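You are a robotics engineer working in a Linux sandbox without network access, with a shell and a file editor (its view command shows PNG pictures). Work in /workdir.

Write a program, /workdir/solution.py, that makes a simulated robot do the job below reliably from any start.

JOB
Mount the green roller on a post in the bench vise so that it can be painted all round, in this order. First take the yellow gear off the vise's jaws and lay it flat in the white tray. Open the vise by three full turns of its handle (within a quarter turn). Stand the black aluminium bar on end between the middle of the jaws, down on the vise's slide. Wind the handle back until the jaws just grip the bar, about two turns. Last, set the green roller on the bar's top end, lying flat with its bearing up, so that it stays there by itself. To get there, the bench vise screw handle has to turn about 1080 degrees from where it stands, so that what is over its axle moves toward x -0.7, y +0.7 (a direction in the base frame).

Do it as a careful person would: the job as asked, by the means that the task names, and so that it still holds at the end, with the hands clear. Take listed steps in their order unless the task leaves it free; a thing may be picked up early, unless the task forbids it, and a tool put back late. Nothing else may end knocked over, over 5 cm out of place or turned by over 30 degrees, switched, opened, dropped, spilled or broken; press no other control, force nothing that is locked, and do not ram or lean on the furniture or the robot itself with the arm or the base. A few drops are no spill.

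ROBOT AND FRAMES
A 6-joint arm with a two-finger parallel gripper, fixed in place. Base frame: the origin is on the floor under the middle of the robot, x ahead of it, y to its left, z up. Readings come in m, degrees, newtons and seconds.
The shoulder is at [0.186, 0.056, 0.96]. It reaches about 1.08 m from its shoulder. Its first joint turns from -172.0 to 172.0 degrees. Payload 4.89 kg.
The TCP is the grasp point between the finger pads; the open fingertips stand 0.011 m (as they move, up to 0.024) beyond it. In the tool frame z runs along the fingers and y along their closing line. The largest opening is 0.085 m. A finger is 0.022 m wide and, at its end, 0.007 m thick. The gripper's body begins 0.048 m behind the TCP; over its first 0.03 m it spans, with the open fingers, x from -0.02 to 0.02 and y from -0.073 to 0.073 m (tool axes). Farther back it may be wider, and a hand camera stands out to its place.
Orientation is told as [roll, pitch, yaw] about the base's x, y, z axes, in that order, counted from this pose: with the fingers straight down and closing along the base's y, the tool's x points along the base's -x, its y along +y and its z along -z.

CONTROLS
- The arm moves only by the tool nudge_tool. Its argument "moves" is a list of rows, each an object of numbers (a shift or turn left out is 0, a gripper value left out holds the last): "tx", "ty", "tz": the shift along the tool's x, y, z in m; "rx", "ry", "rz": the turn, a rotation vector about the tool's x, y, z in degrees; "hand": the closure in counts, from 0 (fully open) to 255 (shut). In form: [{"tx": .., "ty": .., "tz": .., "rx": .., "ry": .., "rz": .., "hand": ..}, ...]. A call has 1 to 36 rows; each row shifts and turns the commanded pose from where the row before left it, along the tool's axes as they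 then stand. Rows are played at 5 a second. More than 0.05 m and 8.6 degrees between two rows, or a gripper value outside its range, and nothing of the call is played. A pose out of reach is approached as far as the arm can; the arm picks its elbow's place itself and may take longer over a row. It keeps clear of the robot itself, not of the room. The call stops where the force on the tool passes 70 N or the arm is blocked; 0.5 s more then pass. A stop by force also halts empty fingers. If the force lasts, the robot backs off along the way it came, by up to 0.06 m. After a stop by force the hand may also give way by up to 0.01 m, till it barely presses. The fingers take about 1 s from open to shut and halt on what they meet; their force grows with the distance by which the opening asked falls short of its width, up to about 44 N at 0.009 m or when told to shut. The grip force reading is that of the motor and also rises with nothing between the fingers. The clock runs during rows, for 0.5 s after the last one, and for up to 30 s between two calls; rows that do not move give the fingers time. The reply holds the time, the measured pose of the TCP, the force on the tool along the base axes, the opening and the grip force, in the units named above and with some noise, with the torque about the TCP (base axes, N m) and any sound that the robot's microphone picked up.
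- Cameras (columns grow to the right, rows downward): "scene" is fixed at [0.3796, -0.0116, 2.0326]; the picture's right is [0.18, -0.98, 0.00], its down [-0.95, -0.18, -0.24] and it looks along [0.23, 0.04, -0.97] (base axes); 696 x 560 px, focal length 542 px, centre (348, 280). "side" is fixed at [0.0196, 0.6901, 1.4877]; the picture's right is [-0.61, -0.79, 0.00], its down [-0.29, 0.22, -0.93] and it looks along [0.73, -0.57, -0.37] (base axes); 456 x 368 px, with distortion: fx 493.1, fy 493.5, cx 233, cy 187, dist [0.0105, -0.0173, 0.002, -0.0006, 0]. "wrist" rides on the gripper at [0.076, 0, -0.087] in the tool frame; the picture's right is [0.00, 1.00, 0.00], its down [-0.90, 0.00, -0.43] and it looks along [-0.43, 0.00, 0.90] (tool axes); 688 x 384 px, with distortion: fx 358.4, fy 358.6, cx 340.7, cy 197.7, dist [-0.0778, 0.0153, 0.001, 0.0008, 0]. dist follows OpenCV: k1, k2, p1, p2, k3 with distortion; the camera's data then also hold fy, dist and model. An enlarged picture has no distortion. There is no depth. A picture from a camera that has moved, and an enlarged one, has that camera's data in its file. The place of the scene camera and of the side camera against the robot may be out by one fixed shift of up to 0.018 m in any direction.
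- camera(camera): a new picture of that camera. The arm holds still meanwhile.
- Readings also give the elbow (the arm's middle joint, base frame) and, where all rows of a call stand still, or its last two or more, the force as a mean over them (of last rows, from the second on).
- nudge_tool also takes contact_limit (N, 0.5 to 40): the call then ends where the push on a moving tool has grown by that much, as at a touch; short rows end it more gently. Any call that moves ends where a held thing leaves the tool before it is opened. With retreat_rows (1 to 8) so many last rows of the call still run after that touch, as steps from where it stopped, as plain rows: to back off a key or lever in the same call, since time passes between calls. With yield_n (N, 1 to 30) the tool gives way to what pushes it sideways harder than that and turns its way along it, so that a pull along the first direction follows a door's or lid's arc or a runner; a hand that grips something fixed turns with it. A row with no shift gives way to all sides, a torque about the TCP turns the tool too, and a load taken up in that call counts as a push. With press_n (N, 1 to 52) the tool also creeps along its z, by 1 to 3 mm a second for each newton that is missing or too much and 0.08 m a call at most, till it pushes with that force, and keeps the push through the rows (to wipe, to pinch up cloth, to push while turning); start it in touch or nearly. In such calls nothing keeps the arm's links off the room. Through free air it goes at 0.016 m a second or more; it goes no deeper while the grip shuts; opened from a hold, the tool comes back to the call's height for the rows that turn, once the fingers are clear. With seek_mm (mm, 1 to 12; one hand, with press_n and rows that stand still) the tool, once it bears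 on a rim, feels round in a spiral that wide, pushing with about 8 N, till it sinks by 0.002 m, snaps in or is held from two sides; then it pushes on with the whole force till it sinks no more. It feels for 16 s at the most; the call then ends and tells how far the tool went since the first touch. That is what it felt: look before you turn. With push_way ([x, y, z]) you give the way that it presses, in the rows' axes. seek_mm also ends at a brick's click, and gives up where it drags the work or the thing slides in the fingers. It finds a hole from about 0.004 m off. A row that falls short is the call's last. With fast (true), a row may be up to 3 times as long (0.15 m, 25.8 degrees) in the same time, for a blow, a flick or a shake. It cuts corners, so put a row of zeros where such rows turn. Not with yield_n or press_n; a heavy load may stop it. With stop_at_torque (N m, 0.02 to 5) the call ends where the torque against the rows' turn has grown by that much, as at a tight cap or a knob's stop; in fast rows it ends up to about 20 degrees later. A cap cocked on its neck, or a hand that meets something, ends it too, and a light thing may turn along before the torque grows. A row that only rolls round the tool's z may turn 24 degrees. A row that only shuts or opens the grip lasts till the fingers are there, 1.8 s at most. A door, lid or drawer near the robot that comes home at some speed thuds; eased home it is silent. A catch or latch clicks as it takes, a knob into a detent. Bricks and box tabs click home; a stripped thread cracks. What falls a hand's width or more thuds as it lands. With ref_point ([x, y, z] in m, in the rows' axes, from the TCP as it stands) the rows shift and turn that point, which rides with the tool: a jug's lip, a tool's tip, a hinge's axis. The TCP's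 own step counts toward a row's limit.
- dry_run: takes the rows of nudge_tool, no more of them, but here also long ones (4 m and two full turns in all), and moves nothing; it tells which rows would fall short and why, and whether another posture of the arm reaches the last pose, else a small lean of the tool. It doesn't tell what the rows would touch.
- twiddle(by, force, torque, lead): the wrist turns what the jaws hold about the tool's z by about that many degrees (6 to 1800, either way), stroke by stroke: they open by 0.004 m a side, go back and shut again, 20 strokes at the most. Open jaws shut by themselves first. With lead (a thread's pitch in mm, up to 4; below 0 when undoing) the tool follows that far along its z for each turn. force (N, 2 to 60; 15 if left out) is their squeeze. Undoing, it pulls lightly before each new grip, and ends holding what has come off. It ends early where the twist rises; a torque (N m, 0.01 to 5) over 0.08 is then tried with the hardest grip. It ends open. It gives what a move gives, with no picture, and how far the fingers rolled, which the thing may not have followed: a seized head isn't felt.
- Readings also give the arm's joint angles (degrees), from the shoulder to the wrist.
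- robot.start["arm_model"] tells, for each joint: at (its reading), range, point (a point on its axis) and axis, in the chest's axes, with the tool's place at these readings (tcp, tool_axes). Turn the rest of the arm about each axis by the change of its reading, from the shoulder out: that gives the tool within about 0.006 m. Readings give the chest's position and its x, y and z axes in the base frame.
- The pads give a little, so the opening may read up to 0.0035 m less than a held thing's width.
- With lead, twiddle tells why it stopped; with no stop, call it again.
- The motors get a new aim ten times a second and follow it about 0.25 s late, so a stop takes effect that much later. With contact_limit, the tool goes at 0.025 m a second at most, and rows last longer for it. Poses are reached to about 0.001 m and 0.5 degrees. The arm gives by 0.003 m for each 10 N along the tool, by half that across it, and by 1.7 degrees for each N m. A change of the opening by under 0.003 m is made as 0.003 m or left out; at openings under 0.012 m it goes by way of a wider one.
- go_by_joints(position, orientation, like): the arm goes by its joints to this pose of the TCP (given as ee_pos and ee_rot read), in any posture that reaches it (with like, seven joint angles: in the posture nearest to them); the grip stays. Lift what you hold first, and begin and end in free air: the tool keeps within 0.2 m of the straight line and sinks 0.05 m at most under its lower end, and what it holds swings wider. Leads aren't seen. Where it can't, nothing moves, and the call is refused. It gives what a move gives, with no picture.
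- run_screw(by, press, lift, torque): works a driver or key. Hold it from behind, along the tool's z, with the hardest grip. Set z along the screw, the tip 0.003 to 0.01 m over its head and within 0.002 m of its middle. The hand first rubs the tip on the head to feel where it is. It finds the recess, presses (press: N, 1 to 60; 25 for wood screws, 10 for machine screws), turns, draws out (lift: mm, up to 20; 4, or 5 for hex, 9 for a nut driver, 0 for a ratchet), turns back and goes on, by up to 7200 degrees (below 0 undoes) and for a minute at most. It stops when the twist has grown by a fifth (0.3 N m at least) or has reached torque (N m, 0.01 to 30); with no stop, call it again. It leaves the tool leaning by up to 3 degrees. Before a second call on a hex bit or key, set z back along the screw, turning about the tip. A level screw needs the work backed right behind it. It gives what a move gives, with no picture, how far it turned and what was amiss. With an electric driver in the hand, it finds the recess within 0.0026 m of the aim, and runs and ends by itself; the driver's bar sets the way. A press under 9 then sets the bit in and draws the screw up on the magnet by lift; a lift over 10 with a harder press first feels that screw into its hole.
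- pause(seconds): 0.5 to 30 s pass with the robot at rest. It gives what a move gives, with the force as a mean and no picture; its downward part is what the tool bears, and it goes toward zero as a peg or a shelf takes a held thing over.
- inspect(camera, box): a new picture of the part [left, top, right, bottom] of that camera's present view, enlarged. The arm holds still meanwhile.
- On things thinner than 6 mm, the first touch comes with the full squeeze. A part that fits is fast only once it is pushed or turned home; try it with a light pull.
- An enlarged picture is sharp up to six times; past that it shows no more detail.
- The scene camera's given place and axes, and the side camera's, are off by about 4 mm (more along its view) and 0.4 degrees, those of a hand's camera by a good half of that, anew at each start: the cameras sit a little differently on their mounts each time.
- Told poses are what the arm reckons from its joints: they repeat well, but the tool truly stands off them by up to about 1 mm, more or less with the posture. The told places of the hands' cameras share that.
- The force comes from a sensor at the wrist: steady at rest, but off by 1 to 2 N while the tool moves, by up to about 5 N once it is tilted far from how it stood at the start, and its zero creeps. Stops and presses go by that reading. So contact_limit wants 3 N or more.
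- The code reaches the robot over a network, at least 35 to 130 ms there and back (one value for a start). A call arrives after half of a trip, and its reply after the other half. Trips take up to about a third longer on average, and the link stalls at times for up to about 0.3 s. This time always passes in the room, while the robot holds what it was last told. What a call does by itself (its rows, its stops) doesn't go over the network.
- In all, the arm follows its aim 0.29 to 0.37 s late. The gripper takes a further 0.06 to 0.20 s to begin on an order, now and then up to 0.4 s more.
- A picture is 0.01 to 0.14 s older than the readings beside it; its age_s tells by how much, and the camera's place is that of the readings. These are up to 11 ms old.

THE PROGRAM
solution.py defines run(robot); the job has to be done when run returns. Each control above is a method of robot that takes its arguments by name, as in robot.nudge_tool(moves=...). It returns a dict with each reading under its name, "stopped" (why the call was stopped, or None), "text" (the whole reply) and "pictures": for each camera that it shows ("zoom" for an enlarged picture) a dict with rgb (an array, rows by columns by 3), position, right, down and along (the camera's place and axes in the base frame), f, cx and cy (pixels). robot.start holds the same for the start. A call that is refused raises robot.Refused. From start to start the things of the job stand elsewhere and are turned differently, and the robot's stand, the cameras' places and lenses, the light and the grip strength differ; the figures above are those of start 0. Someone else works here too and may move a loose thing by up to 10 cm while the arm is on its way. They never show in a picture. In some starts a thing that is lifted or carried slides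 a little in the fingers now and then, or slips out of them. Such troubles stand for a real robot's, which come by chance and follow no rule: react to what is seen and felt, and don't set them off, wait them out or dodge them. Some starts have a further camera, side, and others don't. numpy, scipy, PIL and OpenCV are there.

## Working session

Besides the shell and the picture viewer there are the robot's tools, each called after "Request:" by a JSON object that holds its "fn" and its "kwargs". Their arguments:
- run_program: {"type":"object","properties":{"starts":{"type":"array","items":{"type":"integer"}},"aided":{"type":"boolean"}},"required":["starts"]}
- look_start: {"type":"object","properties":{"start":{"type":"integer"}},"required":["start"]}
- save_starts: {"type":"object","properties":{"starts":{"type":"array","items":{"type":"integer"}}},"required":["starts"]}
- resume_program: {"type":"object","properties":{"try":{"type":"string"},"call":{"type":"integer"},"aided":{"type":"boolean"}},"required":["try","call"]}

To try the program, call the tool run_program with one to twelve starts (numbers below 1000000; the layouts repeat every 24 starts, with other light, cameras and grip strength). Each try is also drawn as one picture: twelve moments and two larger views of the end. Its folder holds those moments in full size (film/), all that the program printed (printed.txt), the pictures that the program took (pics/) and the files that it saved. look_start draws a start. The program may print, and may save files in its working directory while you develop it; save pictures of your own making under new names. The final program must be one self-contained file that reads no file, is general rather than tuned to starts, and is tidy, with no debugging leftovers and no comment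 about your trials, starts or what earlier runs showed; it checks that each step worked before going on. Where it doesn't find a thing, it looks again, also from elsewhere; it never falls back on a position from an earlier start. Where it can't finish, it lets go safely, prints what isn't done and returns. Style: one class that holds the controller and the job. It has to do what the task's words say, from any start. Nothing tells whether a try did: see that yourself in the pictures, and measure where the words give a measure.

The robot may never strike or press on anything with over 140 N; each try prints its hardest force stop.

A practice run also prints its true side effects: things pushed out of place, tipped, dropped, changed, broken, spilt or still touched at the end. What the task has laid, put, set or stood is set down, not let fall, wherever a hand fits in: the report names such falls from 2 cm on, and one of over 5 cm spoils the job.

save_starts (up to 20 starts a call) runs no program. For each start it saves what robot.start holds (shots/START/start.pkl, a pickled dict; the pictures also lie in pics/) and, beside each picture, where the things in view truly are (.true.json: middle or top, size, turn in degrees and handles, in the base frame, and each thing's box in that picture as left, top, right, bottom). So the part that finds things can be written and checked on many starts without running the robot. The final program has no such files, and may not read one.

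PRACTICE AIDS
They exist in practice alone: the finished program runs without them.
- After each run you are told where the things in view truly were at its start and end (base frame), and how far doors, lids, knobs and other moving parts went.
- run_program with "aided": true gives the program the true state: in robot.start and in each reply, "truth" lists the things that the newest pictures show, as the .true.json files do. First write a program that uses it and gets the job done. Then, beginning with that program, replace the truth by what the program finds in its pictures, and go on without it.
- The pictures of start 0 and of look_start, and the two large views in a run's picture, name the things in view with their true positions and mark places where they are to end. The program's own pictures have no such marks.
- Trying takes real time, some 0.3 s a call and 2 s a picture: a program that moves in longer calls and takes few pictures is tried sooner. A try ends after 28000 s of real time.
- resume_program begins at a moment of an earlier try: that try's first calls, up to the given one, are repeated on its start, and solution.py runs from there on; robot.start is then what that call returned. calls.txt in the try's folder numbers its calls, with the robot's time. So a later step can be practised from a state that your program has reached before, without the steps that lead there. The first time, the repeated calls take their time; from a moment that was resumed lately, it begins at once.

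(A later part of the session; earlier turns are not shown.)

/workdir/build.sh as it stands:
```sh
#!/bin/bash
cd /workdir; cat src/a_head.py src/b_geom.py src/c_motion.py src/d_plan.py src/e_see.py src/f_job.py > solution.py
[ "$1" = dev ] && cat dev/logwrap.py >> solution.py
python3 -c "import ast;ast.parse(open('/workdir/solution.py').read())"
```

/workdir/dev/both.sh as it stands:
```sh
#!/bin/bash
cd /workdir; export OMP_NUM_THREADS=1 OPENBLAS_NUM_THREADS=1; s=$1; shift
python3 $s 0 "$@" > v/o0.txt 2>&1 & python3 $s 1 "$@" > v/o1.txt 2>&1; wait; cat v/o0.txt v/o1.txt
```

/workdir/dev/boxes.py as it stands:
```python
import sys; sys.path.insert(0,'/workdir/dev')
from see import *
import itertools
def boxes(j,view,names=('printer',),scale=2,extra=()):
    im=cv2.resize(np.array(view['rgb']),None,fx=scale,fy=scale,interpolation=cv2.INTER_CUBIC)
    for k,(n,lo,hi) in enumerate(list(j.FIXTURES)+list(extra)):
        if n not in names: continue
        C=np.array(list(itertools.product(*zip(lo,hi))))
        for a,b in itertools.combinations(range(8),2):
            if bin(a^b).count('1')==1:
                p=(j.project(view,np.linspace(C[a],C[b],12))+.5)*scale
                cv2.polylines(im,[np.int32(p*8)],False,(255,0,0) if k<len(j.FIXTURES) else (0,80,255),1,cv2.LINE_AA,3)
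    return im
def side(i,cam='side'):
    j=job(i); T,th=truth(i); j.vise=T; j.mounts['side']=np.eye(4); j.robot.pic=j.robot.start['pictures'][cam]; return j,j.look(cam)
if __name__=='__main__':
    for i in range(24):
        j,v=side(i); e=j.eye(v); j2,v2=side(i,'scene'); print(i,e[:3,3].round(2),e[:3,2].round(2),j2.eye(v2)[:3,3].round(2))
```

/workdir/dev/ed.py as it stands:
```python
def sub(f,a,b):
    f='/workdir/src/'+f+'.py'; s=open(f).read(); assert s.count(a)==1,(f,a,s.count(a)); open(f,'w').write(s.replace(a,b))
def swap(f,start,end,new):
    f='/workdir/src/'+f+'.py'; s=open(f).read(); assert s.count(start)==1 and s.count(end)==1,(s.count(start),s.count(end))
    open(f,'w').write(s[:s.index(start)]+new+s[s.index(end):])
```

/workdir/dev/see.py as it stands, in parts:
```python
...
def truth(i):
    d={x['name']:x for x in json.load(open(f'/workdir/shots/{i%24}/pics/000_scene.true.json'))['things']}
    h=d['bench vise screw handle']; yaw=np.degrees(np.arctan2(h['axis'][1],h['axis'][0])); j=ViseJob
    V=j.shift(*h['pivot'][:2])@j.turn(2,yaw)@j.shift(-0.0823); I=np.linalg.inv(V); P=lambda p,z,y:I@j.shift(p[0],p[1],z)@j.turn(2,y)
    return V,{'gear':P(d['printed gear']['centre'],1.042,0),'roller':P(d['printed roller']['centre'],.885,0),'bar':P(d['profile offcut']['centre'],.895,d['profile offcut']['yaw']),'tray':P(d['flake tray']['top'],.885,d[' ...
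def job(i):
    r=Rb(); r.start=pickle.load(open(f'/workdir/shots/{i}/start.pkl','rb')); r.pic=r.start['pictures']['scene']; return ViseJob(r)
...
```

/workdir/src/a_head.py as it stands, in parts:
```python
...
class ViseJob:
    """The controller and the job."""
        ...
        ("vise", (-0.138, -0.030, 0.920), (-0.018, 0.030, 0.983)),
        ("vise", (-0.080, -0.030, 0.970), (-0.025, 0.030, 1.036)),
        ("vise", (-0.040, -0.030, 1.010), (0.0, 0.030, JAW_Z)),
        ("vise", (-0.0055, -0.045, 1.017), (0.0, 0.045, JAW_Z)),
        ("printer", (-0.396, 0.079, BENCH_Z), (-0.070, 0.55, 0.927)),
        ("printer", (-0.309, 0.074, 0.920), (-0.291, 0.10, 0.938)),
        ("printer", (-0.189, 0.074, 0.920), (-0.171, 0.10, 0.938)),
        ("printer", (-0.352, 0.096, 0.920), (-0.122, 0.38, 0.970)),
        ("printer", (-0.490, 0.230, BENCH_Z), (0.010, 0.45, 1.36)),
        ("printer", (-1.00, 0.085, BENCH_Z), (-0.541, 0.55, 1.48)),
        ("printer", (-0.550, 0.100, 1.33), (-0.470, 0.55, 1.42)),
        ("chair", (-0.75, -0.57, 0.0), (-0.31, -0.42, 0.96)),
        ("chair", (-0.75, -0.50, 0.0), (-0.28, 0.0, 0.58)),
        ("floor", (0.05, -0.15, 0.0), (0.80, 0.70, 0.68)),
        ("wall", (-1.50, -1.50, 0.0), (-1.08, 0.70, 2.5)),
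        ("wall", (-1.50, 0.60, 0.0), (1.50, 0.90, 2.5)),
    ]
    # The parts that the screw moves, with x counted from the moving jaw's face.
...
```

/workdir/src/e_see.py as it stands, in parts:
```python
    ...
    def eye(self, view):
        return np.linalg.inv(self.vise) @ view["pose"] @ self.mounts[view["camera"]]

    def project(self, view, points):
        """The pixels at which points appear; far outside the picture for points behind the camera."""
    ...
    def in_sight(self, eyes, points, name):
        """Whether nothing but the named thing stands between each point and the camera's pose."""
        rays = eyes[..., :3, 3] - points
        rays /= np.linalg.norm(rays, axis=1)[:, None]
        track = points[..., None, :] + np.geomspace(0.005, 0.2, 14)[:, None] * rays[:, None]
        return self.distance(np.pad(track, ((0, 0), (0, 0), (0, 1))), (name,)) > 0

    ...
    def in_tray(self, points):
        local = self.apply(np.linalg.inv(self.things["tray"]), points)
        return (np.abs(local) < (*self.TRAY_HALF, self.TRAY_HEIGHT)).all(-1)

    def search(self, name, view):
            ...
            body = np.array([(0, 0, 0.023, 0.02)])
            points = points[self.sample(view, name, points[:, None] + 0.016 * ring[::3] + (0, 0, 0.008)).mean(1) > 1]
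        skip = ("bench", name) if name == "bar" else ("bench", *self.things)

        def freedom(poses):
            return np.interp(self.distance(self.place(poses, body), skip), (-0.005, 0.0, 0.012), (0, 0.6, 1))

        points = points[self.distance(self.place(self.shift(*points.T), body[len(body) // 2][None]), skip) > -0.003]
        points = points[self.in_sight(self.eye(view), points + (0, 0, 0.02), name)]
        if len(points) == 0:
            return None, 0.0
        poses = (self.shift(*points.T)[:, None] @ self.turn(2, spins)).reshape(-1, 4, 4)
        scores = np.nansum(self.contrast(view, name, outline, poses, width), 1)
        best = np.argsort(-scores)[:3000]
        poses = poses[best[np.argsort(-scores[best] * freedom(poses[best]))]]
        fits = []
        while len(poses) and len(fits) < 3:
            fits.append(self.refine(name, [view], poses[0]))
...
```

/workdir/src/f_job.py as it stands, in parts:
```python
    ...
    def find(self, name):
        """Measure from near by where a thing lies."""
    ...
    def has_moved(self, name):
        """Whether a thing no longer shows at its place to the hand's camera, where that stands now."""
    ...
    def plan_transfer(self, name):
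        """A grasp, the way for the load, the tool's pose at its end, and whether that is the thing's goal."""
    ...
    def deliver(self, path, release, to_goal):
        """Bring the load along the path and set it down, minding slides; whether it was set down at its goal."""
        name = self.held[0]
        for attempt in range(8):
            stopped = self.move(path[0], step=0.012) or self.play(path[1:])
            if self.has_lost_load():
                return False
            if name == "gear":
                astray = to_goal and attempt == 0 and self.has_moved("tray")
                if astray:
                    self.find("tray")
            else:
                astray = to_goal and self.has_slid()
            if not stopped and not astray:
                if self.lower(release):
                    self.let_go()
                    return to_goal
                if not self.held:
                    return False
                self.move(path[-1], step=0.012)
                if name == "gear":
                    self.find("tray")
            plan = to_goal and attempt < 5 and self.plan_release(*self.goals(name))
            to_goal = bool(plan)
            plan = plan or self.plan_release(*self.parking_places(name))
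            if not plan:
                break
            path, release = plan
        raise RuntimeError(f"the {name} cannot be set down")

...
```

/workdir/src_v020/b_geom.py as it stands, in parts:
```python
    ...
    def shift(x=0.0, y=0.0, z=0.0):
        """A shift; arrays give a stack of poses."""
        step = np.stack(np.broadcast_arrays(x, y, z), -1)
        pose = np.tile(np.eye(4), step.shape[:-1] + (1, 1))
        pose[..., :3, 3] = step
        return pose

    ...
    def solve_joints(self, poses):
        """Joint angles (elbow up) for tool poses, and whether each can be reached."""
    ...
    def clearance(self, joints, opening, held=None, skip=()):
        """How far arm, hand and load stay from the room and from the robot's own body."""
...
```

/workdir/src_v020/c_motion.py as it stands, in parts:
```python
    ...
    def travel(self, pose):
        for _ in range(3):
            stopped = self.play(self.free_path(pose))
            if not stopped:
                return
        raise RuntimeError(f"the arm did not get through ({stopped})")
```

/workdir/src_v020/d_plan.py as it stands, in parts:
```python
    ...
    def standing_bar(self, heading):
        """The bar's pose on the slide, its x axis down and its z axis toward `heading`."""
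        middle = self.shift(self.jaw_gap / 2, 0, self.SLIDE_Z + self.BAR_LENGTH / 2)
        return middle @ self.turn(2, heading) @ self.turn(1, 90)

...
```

```bash
cd /workdir; python3 - <<'E'
import sys; sys.path.insert(0,'dev')
from boxes import *
ims=[]
for i,cam in ((7,'side'),(14,'side'),(21,'side'),(13,'scene')):
    j,v=side(i,cam); s=3 if cam=='side' else 3
    im=boxes(j,v,scale=s); c=((j.project(v,np.array([[-0.3,0.2,1.15]]))[0])*s).astype(int)
    im=np.pad(im,((400,400),(400,400),(0,0)))[c[1]+400-330:c[1]+400+330,c[0]+400-380:c[0]+400+380]; ims.append(im)
Image.fromarray(np.vstack([np.hstack(ims[:2]),np.hstack(ims[2:])])).save('v/a.png')
E
```

```text
(no output)
```

View /workdir/v/a.png

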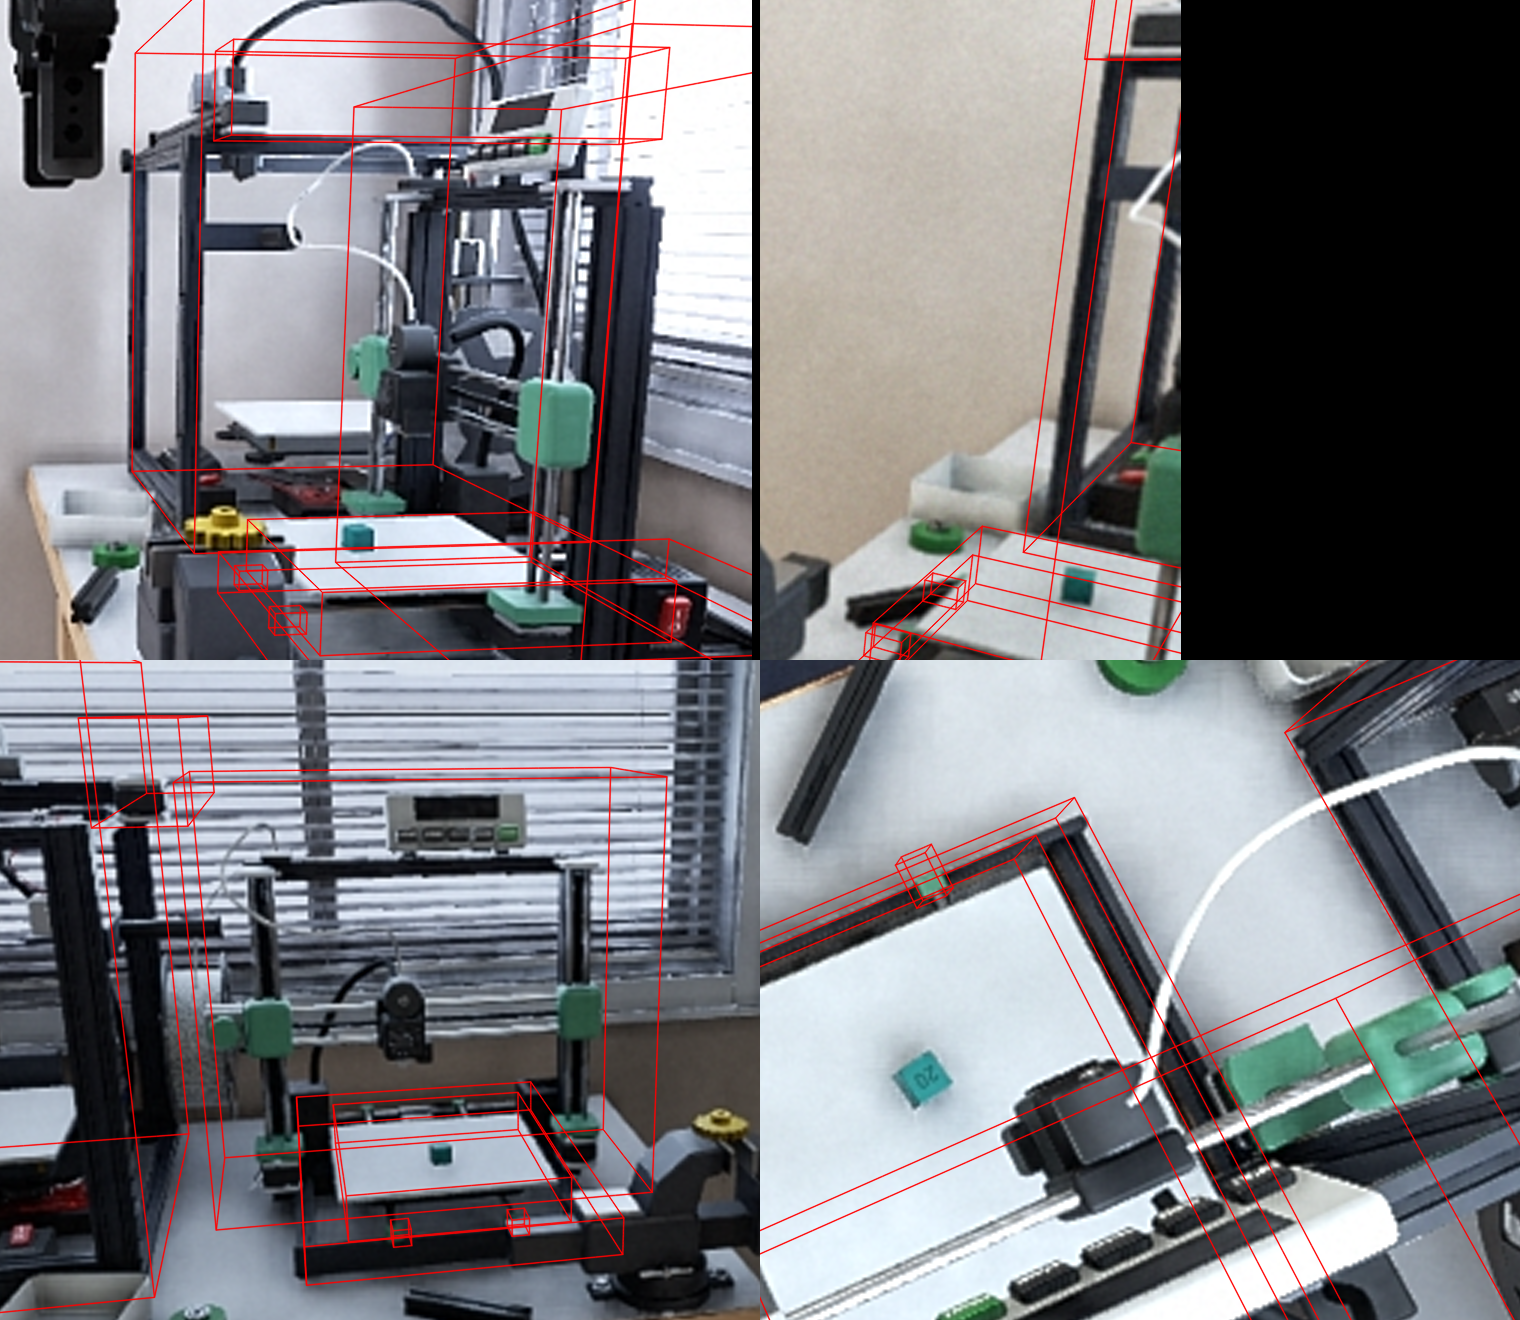

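```bash
cd /workdir; python3 - <<'E'
import sys; sys.path.insert(0,'dev')
from boxes import *
extra=[("printer",(-0.47,0.15,1.15),(-0.26,0.24,1.34)),("printer",(-0.31,0.20,1.05),(-0.24,0.24,1.16)),("printer",(-0.55,0.20,1.19),(-0.44,0.26,1.25))]
ims=[]
for i,cam in ((7,'side'),(10,'side'),(2,'side'),(23,'side'),(18,'scene'),(14,'scene')):
    j,v=side(i,cam); s=4
    j.FIXTURES=[]
    im=boxes(j,v,scale=s,extra=extra); c=((j.project(v,np.array([[-0.4,0.2,1.2]]))[0])*s).astype(int)
    im=np.pad(im,((400,400),(400,400),(0,0)))[c[1]+400-300:c[1]+400+300,c[0]+400-280:c[0]+400+280]; ims.append(im)
Image.fromarray(np.vstack([np.hstack(ims[:3]),np.hstack(ims[3:])])).save('v/a.png')
E
```

```text
(no output)
```

View /workdir/v/a.png

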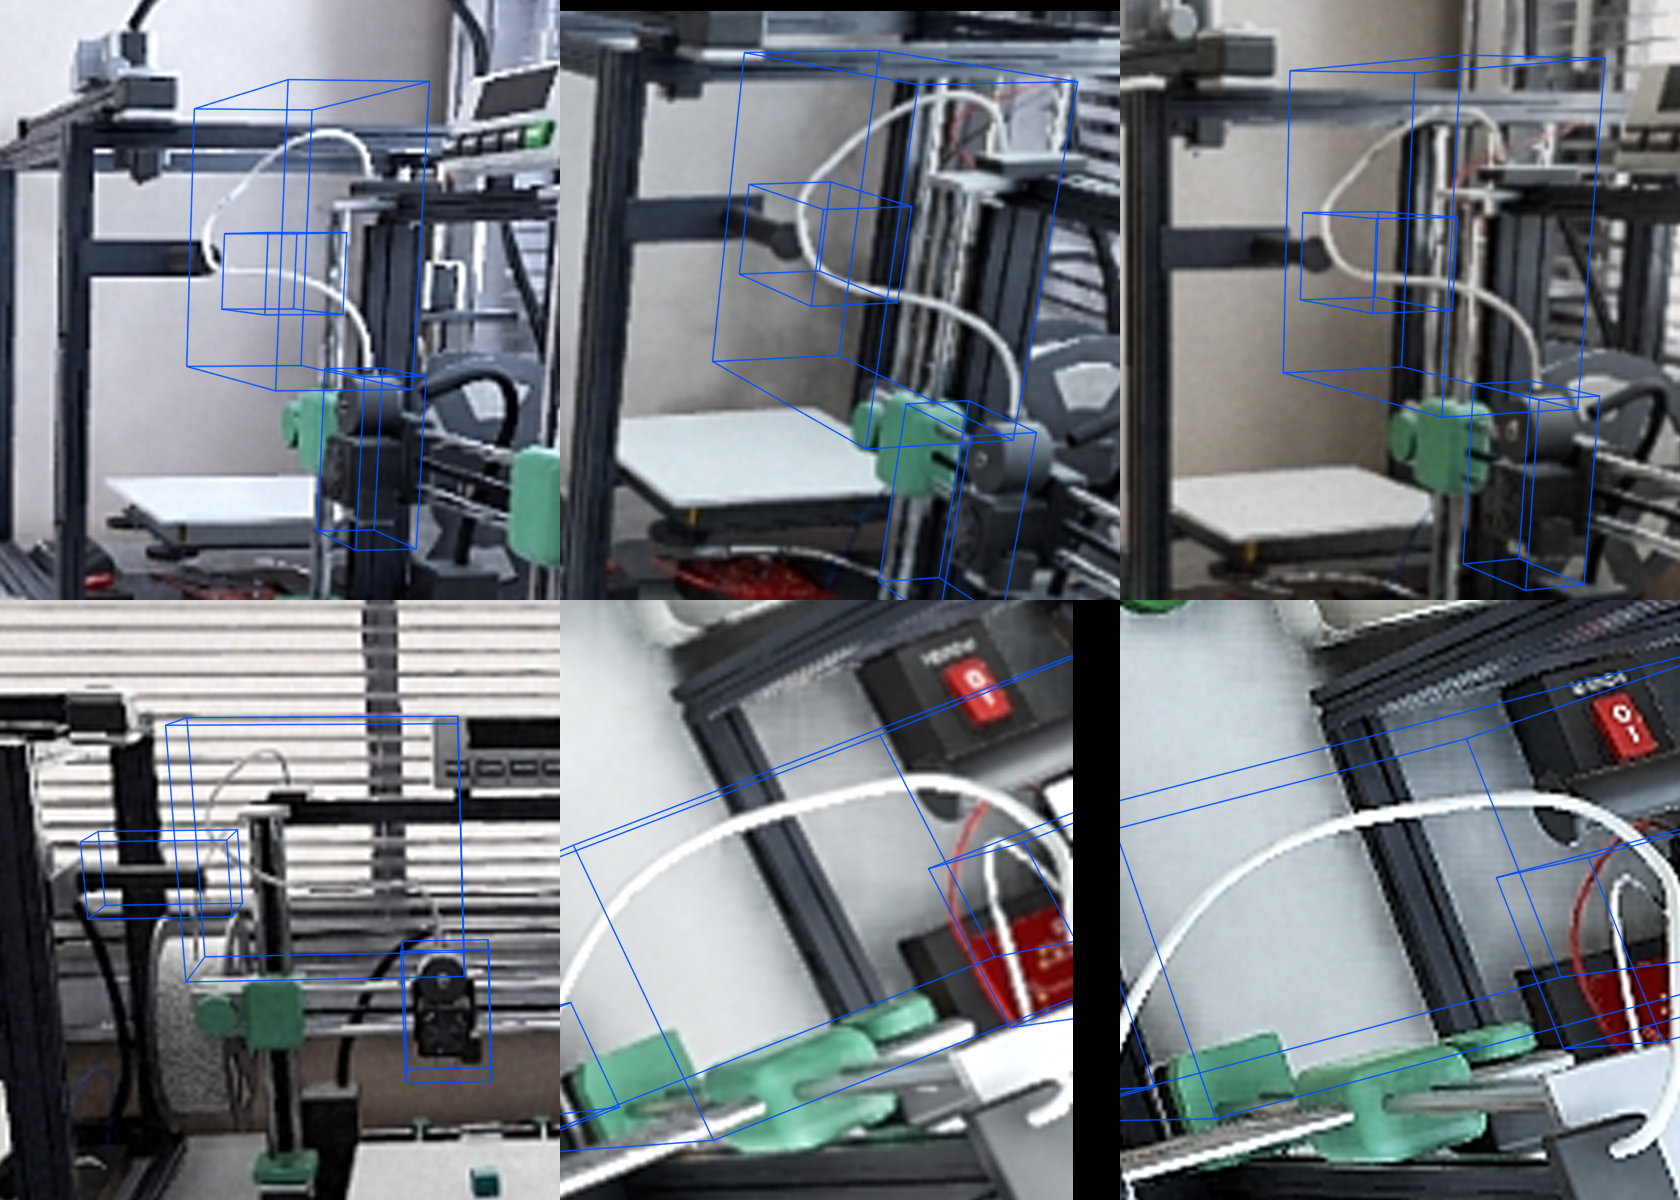

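```bash
cd /workdir; grep -h STOP runs/01[5-9]*/log.txt runs/02*/log.txt | sed 's/^ *#[0-9]* STOP //; s/row [0-9]*/row N/; s/\[.*//; s/[0-9]\+ N/X N/' | sort | uniq -c | sort -rn | head; grep -l "passed its limit\|blocked" runs/01[5-9]*/log.txt runs/02*/log.txt; ls -la dev; 
```

```text
    137 stopped in row N: the force on the tool changed by as much as was ask 
     84 stopped in row N: the force on the tool changed by as much as was aske 
     77 the held thing left the tool (on purpose) 
      6 stopped in row N: the held thing left the tool; the commanded pose is 
      5 stopped in row N: the held thing left the tool; the commanded pose is  
      1 stopped in row N: the force on the tool passed its limit at X N (the  
      1 stopped in row N: the force on the tool passed its limit at X N (the 
      1 stopped in row N: the force on the tool passed its limit at X N (th 
runs/028_start107/log.txt
total 176
drwxr-xr-x  2 agent agent 4096 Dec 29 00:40 .
drwxr-xr-x 12 agent agent 4096 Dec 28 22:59 ..
-rwxr-xr-x  1 agent agent  185 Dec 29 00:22 both.sh
-rw-r--r--  1 agent agent 1015 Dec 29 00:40 boxes.py
-rw-r--r--  1 agent agent 1694 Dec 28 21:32 brief.py
-rw-r--r--  1 agent agent  424 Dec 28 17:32 chk.py
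-rw-r--r--  1 agent agent  608 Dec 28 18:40 cr.py
-rw-r--r--  1 agent agent 4537 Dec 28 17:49 dims.py
-rw-r--r--  1 agent agent 4570 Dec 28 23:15 droptest.py
-rw-r--r--  1 agent agent  914 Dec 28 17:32 e1.py
-rw-r--r--  1 agent agent 1887 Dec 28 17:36 e2.py
-rw-r--r--  1 agent agent  352 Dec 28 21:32 ed.py
-rw-r--r--  1 agent agent 1018 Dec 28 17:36 fake.py
-rw-r--r--  1 agent agent 2579 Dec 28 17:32 helper.py
-rw-r--r--  1 agent agent 1825 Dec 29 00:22 inhand.py
-rw-r--r--  1 agent agent 8905 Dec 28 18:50 job_aided.py
-rw-r--r--  1 agent agent 8920 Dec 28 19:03 job_slide.py
-rw-r--r--  1 agent agent 2265 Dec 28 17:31 kin.py
-rw-r--r--  1 agent agent 1730 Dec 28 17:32 kin_only.py
-rw-r--r--  1 agent agent  548 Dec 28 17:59 lay.py
-rw-r--r--  1 agent agent 3240 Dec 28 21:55 logwrap.py
-rw-r--r--  1 agent agent 2330 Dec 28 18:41 offl.py
-rw-r--r--  1 agent agent 1903 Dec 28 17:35 ov.py
-rw-r--r--  1 agent agent  963 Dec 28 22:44 pics.py
-rw-r--r--  1 agent agent 2221 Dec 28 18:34 probe1.py
-rw-r--r--  1 agent agent 1703 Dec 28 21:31 replay.py
-rw-r--r--  1 agent agent 1792 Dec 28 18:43 rt.py
-rw-r--r--  1 agent agent  490 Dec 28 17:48 s3.py
-rw-r--r--  1 agent agent 2275 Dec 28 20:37 see.py
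-rw-r--r--  1 agent agent  694 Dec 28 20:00 sheet.py
-rw-r--r--  1 agent agent  631 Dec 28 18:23 show.py
-rw-r--r--  1 agent agent 1090 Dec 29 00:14 t.py
-rw-r--r--  1 agent agent  905 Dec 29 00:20 t2.py
-rw-r--r--  1 agent agent  679 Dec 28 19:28 t_scene.py
-rw-r--r--  1 agent agent 1319 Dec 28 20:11 t_wrist.py
-rw-r--r--  1 agent agent 2003 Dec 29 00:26 traybench.py
-rw-r--r--  1 agent agent 1717 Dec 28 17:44 tri.py
-rw-r--r--  1 agent agent 1955 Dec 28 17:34 vis.py
```

```bash
cd /workdir; cat dev/offl.py dev/fake.py; cat dev/droptest.py
```

```text
import pickle,json,sys,time
src=''.join(open(f'/workdir/src/{n}.py').read() for n in ('a_head','b_geom','c_motion','d_plan'))
exec(src)
np.set_printoptions(precision=3,suppress=True,linewidth=200)
class Rb: pass
def make(i):
    r=Rb(); r.start=pickle.load(open(f'/workdir/shots/{i}/start.pkl','rb')); d={x['name']:x for x in json.load(open(f'/workdir/shots/{i}/pics/000_scene.true.json'))['things']}
    j=ViseJob(r); h=d['bench vise screw handle']; yaw=np.degrees(np.arctan2(h['axis'][1],h['axis'][0]))
    j.vise=j.shift(*h['pivot'][:2])@j.turn(2,yaw)@j.shift(-0.0823); I=np.linalg.inv(j.vise)
    P=lambda p,z,y:I@j.shift(p[0],p[1],z)@j.turn(2,y)
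    j.things={'gear':P(d['printed gear']['centre'],1.042,0),'roller':P(d['printed roller']['centre'],.885,0),'bar':P(d['profile offcut']['centre'],.895,d['profile offcut']['yaw']),'tray':P(d['flake tray']['top'],.885,d['flake tray']['yaw']+90)}
    return j
def desc(j,T,op,skip):
    tilt=np.degrees(np.arctan2(T[2,0],-T[2,2])); q=j.solve_joints(T)[0]
    return f'h{j.wrap(j.yaw(T,1)+90):5.0f} t{tilt:4.0f} q{q.round().astype(int)} c{1000*j.clearance(q,op,skip=skip):4.0f}'
if __name__=='__main__':
  for i in map(int,sys.argv[1:]) if sys.argv[1:] else range(24):
    j=make(i); t=time.time()
    assert abs(j.links(j.joints)[-1]-j.tool).max()<0.003 and abs(j.solve_joints(j.tool)[0]-j.joints).max()<.3
    def show(n,p):
        global t
        print(i,n,None if p is None else desc(j,p[0],j.WIDTH[n]+.006,(n,'bench'))+' -> '+desc(j,p[1],j.WIDTH[n]+.008,(n,'bench')),f'{time.time()-t:.1f}s'); t=time.time()
    p=j.plan_disc('gear',*j.tray_spots()); show('gear',p)
    j.things['gear']=j.things['tray']@j.shift(z=.004)
    try:
        A=j.plan_crank(); Q=j.solve_joints(j.crank_poses(A,np.arange(0,360,10)))[0]; print(i,'crank',A,Q.min(0).round(),Q.max(0).round(),'mast',j.off_mast(Q).min().round(),f'{time.time()-t:.1f}s')
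    except RuntimeError as e: print(i,e)
    t=time.time(); j.handle_angle=1080; p=j.plan_bar(); show('bar',p)
    if p is None:
        p=j.plan_bar_shift(); show('bar',p)
        if p is not None: print('   roll',p[0][2,1].round(2),'z',p[0][2,3].round(3),'to',(p[1]@np.linalg.inv(p[0])@j.things['bar'])[:3,3])
    j.handle_angle=330; j.things['bar']=j.standing_bar(90)
    show('roller',j.plan_disc('roller',np.array([[.01,0,1.085]]),np.zeros(1)))
import pickle,json,sys
exec(open('solution.py').read())
class Rb:
    def __init__(s,i):
        s.start=pickle.load(open(f'shots/{i}/start.pkl','rb')); s.start['truth']=json.load(open(f'shots/{i}/pics/000_scene.true.json'))['things']
        s.p=np.array(s.start['ee_pos']); s.R=rpy2R(s.start['ee_rot']); s.q=np.array(s.start['joint angles'])[[0,1,3,4,5,6]]
    def st(s):
        d=dict(s.start); d['ee_pos']=s.p; d['ee_rot']=Rot.from_matrix(s.R@R0).as_euler('xyz',degrees=True); d['joint angles']=np.insert(s.q,2,0); return d
    def nudge_tool(s,moves,**k):
        for m in moves:
            s.p=s.p+s.R@[m['tx'],m['ty'],m['tz']]; s.R=s.R@Rot.from_rotvec([m['rx'],m['ry'],m['rz']],degrees=True).as_matrix()
            q=min(ik(s.p,s.R),key=lambda q:abs(q-s.q).sum())
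            if abs(q-s.q).max()>20 or (q<LIM[:,0]).any() or (q>LIM[:,1]).any(): print('JUMP',s.q.round(),q.round())
            s.q=q
        return s.st()
    def camera(s,**k): return s.st()
    inspect=pause=camera
run(Rb(int(sys.argv[1])))


# ---- development: drops on purpose
_run = run
def run(robot):
    rng = np.random.default_rng(int(1e4 * abs(robot.start["pictures"]["scene"]["position"][0])) + SEED)
    state = dict(job=None, armed=False, left=dict(DROPS), last=None, truth={})
    out = open('drops.txt', 'w')
    KEY = {"gear": "printed gear", "bar": "profile offcut", "roller": "printed roller"}
    class Dropper:
        def __getattr__(s, k):
            v = getattr(robot, k)
            if k not in ('nudge_tool', 'camera'): return v
            def call(**kw):
                j = state['job']
                if k == 'nudge_tool' and state['armed'] and j.held and len(kw['moves']) == state['count'] and len(kw) == 1:
                    state['armed'] = False; name = j.held[0]; state['left'][name] -= 1
                    rows = kw['moves']; r = min(int(rng.choice(state['rows'])), len(rows) - 1); n = len(rows)
                    rows = rows[:r + 4]; rows[r]['hand'] = int(255 * (1 - (j.width(name) + 0.008) / 0.085))
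                    reply = dict(v(moves=rows)); reply['stopped'] = 'the held thing left the tool (on purpose)'
                    print(f"\nDROP {name} row {r}/{n}", end=' ', file=out, flush=True); state['last'] = name; state['truth'].pop(KEY[name], None)
                    return reply
                reply = v(**kw)
                for t in reply.get('truth') or []: state['truth'][t['name']] = t
                return reply
            return call
    deliver, find, take = ViseJob.deliver, ViseJob.find, ViseJob.take
    def deliver2(j, path, release, to_goal):
        state['job'] = j; state['armed'] = to_goal and state['left'][j.held[0]] > 0
        if state['armed'] and j.held[0] == 'gear' and (j.tool @ j.held[1])[0, 3] < -0.1:
            j.move(path[0], step=0.012); back = j.shift(*(np.array([-0.2, 0.005, 1.01]) - (j.tool @ j.held[1])[:3, 3])) @ j.tool
            back[:3, :3] = release[:3, :3]
            if j.room_at(back[None], j.opening, j.held)[0] > 0.005:
                state['armed'] = False; j.travel(back); state['armed'] = True
                if j.has_lost_load(): return False
                path, release = j.plan_release(*j.goals('gear'))
        load = (path @ j.held[1])[1:37, :3, 3]; state['count'] = len(load)
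        state['rows'] = np.flatnonzero((load[:, 0] < -0.24) & (load[:, 0] > -0.50) & (load[:, 2] < 1.0))
        state['armed'] = state['armed'] and len(state['rows']) > 0 and len(load) > 5
        return deliver(j, path, release, to_goal)
    def tell(j, name):
        t = state['truth'].get(KEY[name])
        return 'unseen' if t is None else str((1000 * j.apply(np.linalg.inv(j.vise), [t['centre']])[0]).round().astype(int)) + f"t{t['tilt']}"
    def find2(j, name):
        try: pose = find(j, name)
        except RuntimeError:
            if state['last'] == name: print('true', tell(j, name), end=' ', file=out, flush=True)
            raise
        if state['last'] == name:
            print('true', tell(j, name), 'seen', (1000 * pose[:3, 3]).round().astype(int), f"t{np.degrees(np.arccos(np.clip(pose[2, 2], -1, 1))):.0f}", f"@{j.reading['time']:.0f}s", end=' ', file=out, flush=True); state['last'] = None
        return pose
    lie = ViseJob.measure_lie
    def lie2(j, name):
        lie(j, name); p = j.things[name]
        if j.gear_on_hub: state['left']['gear'] = 0
        print('lie', (1000 * (p @ j.shift(z=0.009))[:3, 3]).round().astype(int), f"t{np.degrees(np.arccos(np.clip(p[2, 2], -1, 1))):.0f}", 'HUBDOWN' * (j.gear_on_hub and name == 'gear'), 'vs', tell(j, name), end=' ', file=out, flush=True)
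    ViseJob.measure_lie = lie2
    def take2(j, name):
        r = take(j, name); print('taken' + '' * r[-1] + '-aside' * (not r[-1]), end=' ', file=out, flush=True); return r
    ViseJob.deliver, ViseJob.find, ViseJob.take = deliver2, find2, take2
    def tolerant(step, then=None):
        inner = getattr(ViseJob, step)
        def outer(j):
            try: inner(j); print(step, 'OK', end=' ', file=out, flush=True)
            except RuntimeError as e:
                print('FAIL', e, end=' ', file=out, flush=True); j.withdraw()
                if then: then(j)
        setattr(ViseJob, step, outer)
    def no_bar(j): j.post = np.array([0.014, 0, 1.085]); state['left']['roller'] = 1
    tolerant('clear_jaws'); tolerant('stand_bar', no_bar); tolerant('mount_roller')
    ViseJob.close_vise = lambda j: None
    if not DROPS['bar'] + DROPS['roller']: ViseJob.open_vise = ViseJob.stand_bar = ViseJob.mount_roller = lambda j: None
    _run(Dropper()); print(file=out); out.close()
```

```bash
cd /workdir; python3 - <<'E'
import sys; sys.path.insert(0,'dev')
from ed import *
sub('a_head','''        ("printer", (-0.490, 0.230, BENCH_Z), (0.010, 0.45, 1.36)),
''','''        ("printer", (-0.550, 0.230, BENCH_Z), (0.010, 0.45, 1.36)),
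        ("printer", (-0.315, 0.195, 1.05), (-0.240, 0.24, 1.20)),
        ("printer", (-0.550, 0.150, 1.17), (-0.270, 0.24, 1.33)),
''')
sub('c_motion','''            if not stopped:
                return
        raise''','''            if not stopped:
                return
            if "fell short" not in stopped and "left the tool" not in stopped:
                break
        raise''')
sub('f_job','''        self.find("tray")
        return self.in_tray(self.find("gear")[:3, 3][None])[0]
''','''        gear = self.find("gear")
        if self.has_moved("tray"):
            self.find("tray")
        return self.in_tray(gear[None, :3, 3])[0]
''')
sub('e_see','''        points = points[self.in_sight(self.eye(view), points + (0, 0, 0.02), name)]
''','''        top = self.TRAY_HEIGHT if name == "tray" else 0.02
        points = points[self.in_sight(self.eye(view), points + (0, 0, top), name)]
''')
E
cat > dev/plans.py <<'E'
import sys; sys.path.insert(0,'/workdir/dev')
from see import *
part=int(sys.argv[1]); NEW=list(ViseJob.FIXTURES); OLD=[f for f in NEW if f[1][2] not in (1.05,1.17)]
for i in range(part,24,2):
    out=[]
    for fx in (OLD,NEW):
        j=job(i); j.FIXTURES=fx; T,th=truth(i); j.vise=T; j.things=dict(th); res=[]
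        def tr(name):
            try:
                g,path,r,d=j.plan_transfer(name); j2=j.FIXTURES; j.FIXTURES=[f for f in NEW if f not in OLD]; th2=j.things; j.things={}; sp=j.SLIDING_PARTS; j.SLIDING_PARTS=[]
                c=j.clearance(j.solve_joints(np.concatenate([[g],path,[r]]))[0],.04,skip=('handle',)).min(); j.FIXTURES=j2; j.things=th2; j.SLIDING_PARTS=sp
                res.append(f"{name}:{'ok' if d else 'aside'}({1000*c:.0f})")
            except RuntimeError: res.append(name+':FAIL')
        tr('gear'); j.things['gear']=j.things['tray']@j.shift(z=.004); j.handle_angle=1080; tr('bar')
        j.handle_angle=330; j.things['bar']=j.standing_bar(90); j.post=np.array([.01,0,1.085]); tr('roller')
        out.append(' '.join(res))
    print(i,' || '.join(out),flush=True)
E
dev/both.sh dev/plans.py
```

```text
0 gear:ok(56) bar:ok(44) roller:ok(56) || gear:ok(56) bar:ok(44) roller:ok(56)
2 gear:ok(70) bar:ok(40) roller:ok(85) || gear:ok(70) bar:ok(40) roller:ok(85)
4 gear:ok(92) bar:ok(93) roller:ok(100) || gear:ok(92) bar:ok(93) roller:ok(100)
6 gear:ok(85) bar:ok(68) roller:ok(85) || gear:ok(85) bar:ok(68) roller:ok(85)
8 gear:ok(51) bar:aside(105) roller:ok(35) || gear:ok(51) bar:aside(105) roller:ok(35)
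10 gear:ok(133) bar:aside(71) roller:ok(88) || gear:ok(133) bar:aside(71) roller:ok(88)
12 gear:ok(89) bar:aside(37) roller:ok(53) || gear:ok(89) bar:aside(37) roller:ok(53)
14 gear:ok(68) bar:aside(115) roller:ok(80) || gear:ok(60) bar:aside(115) roller:ok(80)
16 gear:ok(121) bar:ok(63) roller:ok(89) || gear:ok(121) bar:ok(63) roller:ok(89)
18 gear:ok(72) bar:ok(52) roller:ok(112) || gear:ok(72) bar:ok(52) roller:ok(112)
20 gear:ok(52) bar:ok(62) roller:ok(95) || gear:ok(52) bar:ok(62) roller:ok(95)
22 gear:ok(52) bar:ok(41) roller:ok(99) || gear:ok(52) bar:ok(41) roller:ok(99)
1 gear:ok(120) bar:aside(73) roller:ok(120) || gear:ok(120) bar:aside(73) roller:ok(120)
3 gear:ok(63) bar:ok(64) roller:ok(50) || gear:ok(63) bar:ok(64) roller:ok(50)
5 gear:ok(112) bar:ok(79) roller:ok(112) || gear:ok(112) bar:ok(79) roller:ok(112)
7 gear:ok(85) bar:ok(63) roller:ok(84) || gear:ok(85) bar:ok(63) roller:ok(84)
9 gear:ok(85) bar:aside(122) roller:ok(102) || gear:ok(85) bar:aside(122) roller:ok(102)
11 gear:ok(114) bar:ok(98) roller:ok(116) || gear:ok(114) bar:ok(98) roller:ok(116)
13 gear:ok(41) bar:ok(48) roller:ok(56) || gear:ok(41) bar:ok(48) roller:ok(56)
15 gear:ok(55) bar:ok(51) roller:ok(81) || gear:ok(55) bar:ok(51) roller:ok(81)
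17 gear:ok(123) bar:ok(97) roller:ok(75) || gear:ok(123) bar:ok(97) roller:ok(75)
19 gear:FAIL bar:FAIL roller:ok(116) || gear:FAIL bar:FAIL roller:ok(116)
21 gear:ok(67) bar:ok(43) roller:ok(84) || gear:ok(67) bar:ok(43) roller:ok(84)
23 gear:ok(112) bar:ok(54) roller:ok(112) || gear:ok(112) bar:ok(54) roller:ok(112)
```

```bash
cd /workdir; ./build.sh dev; python3 dev/brief.py 028 2>&1 | tail -20
```

```text
== 98 cal 0.60 err -0.6,-0.4,-0.2 |gear dz-0.8 
     push
== 103 cal 0.53 err -0.4,0.6,0.0 |gear dz0.5 gap17.4 gap29.2 |bar dz-0.4 post0.54 post0.60 |roller dz0.6 
     push 0.7 0.7 0.8 0.4 1.7 2.0 1.6 2.8 2.8
== 104 cal 0.50 err -0.3,-0.7,-0.3 |gear dz-0.4 gap17.3 gap29.0 |bar dz0.6 |bar dz-1.2 post0.52 post0.57 |roller dz0.4 
     push 0.7 0.9 0.0 0.7 1.4 2.6 2.8 3.0 1.0
== 105 cal 0.58 err -1.1,1.5,-0.5 |gear LOST#21 |gear dz1.2 
     push
== 106 cal 0.54 err -0.7,-0.1,-0.2 |gear dz0.8 
     push
== 107 cal 0.50 err -0.3,0.6,-0.4 |gear dz0.9 [#28 STOP stopped in row 23: the force on the tool passed its limit at ] [#29 STOP stopped in row 3: the force on the tool passed its limit at 9] [#30 STOP stopped in row 3: the force on the tool passed its limit at 1] 
     push
== 108 cal 0.51 err -0.9,0.0,-0.0 |gear dz0.2 gap17.5 gap29.2 MOVED-bar |bar dz-0.4 post0.52 post0.47 |roller dz1.2 
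     push 0.8 1.9 1.8 2.2 2.7 3.2 3.0 3.4 3.8
== 109 cal 0.50 err 0.8,-0.5,0.1 |gear dz3.0 
     push
```

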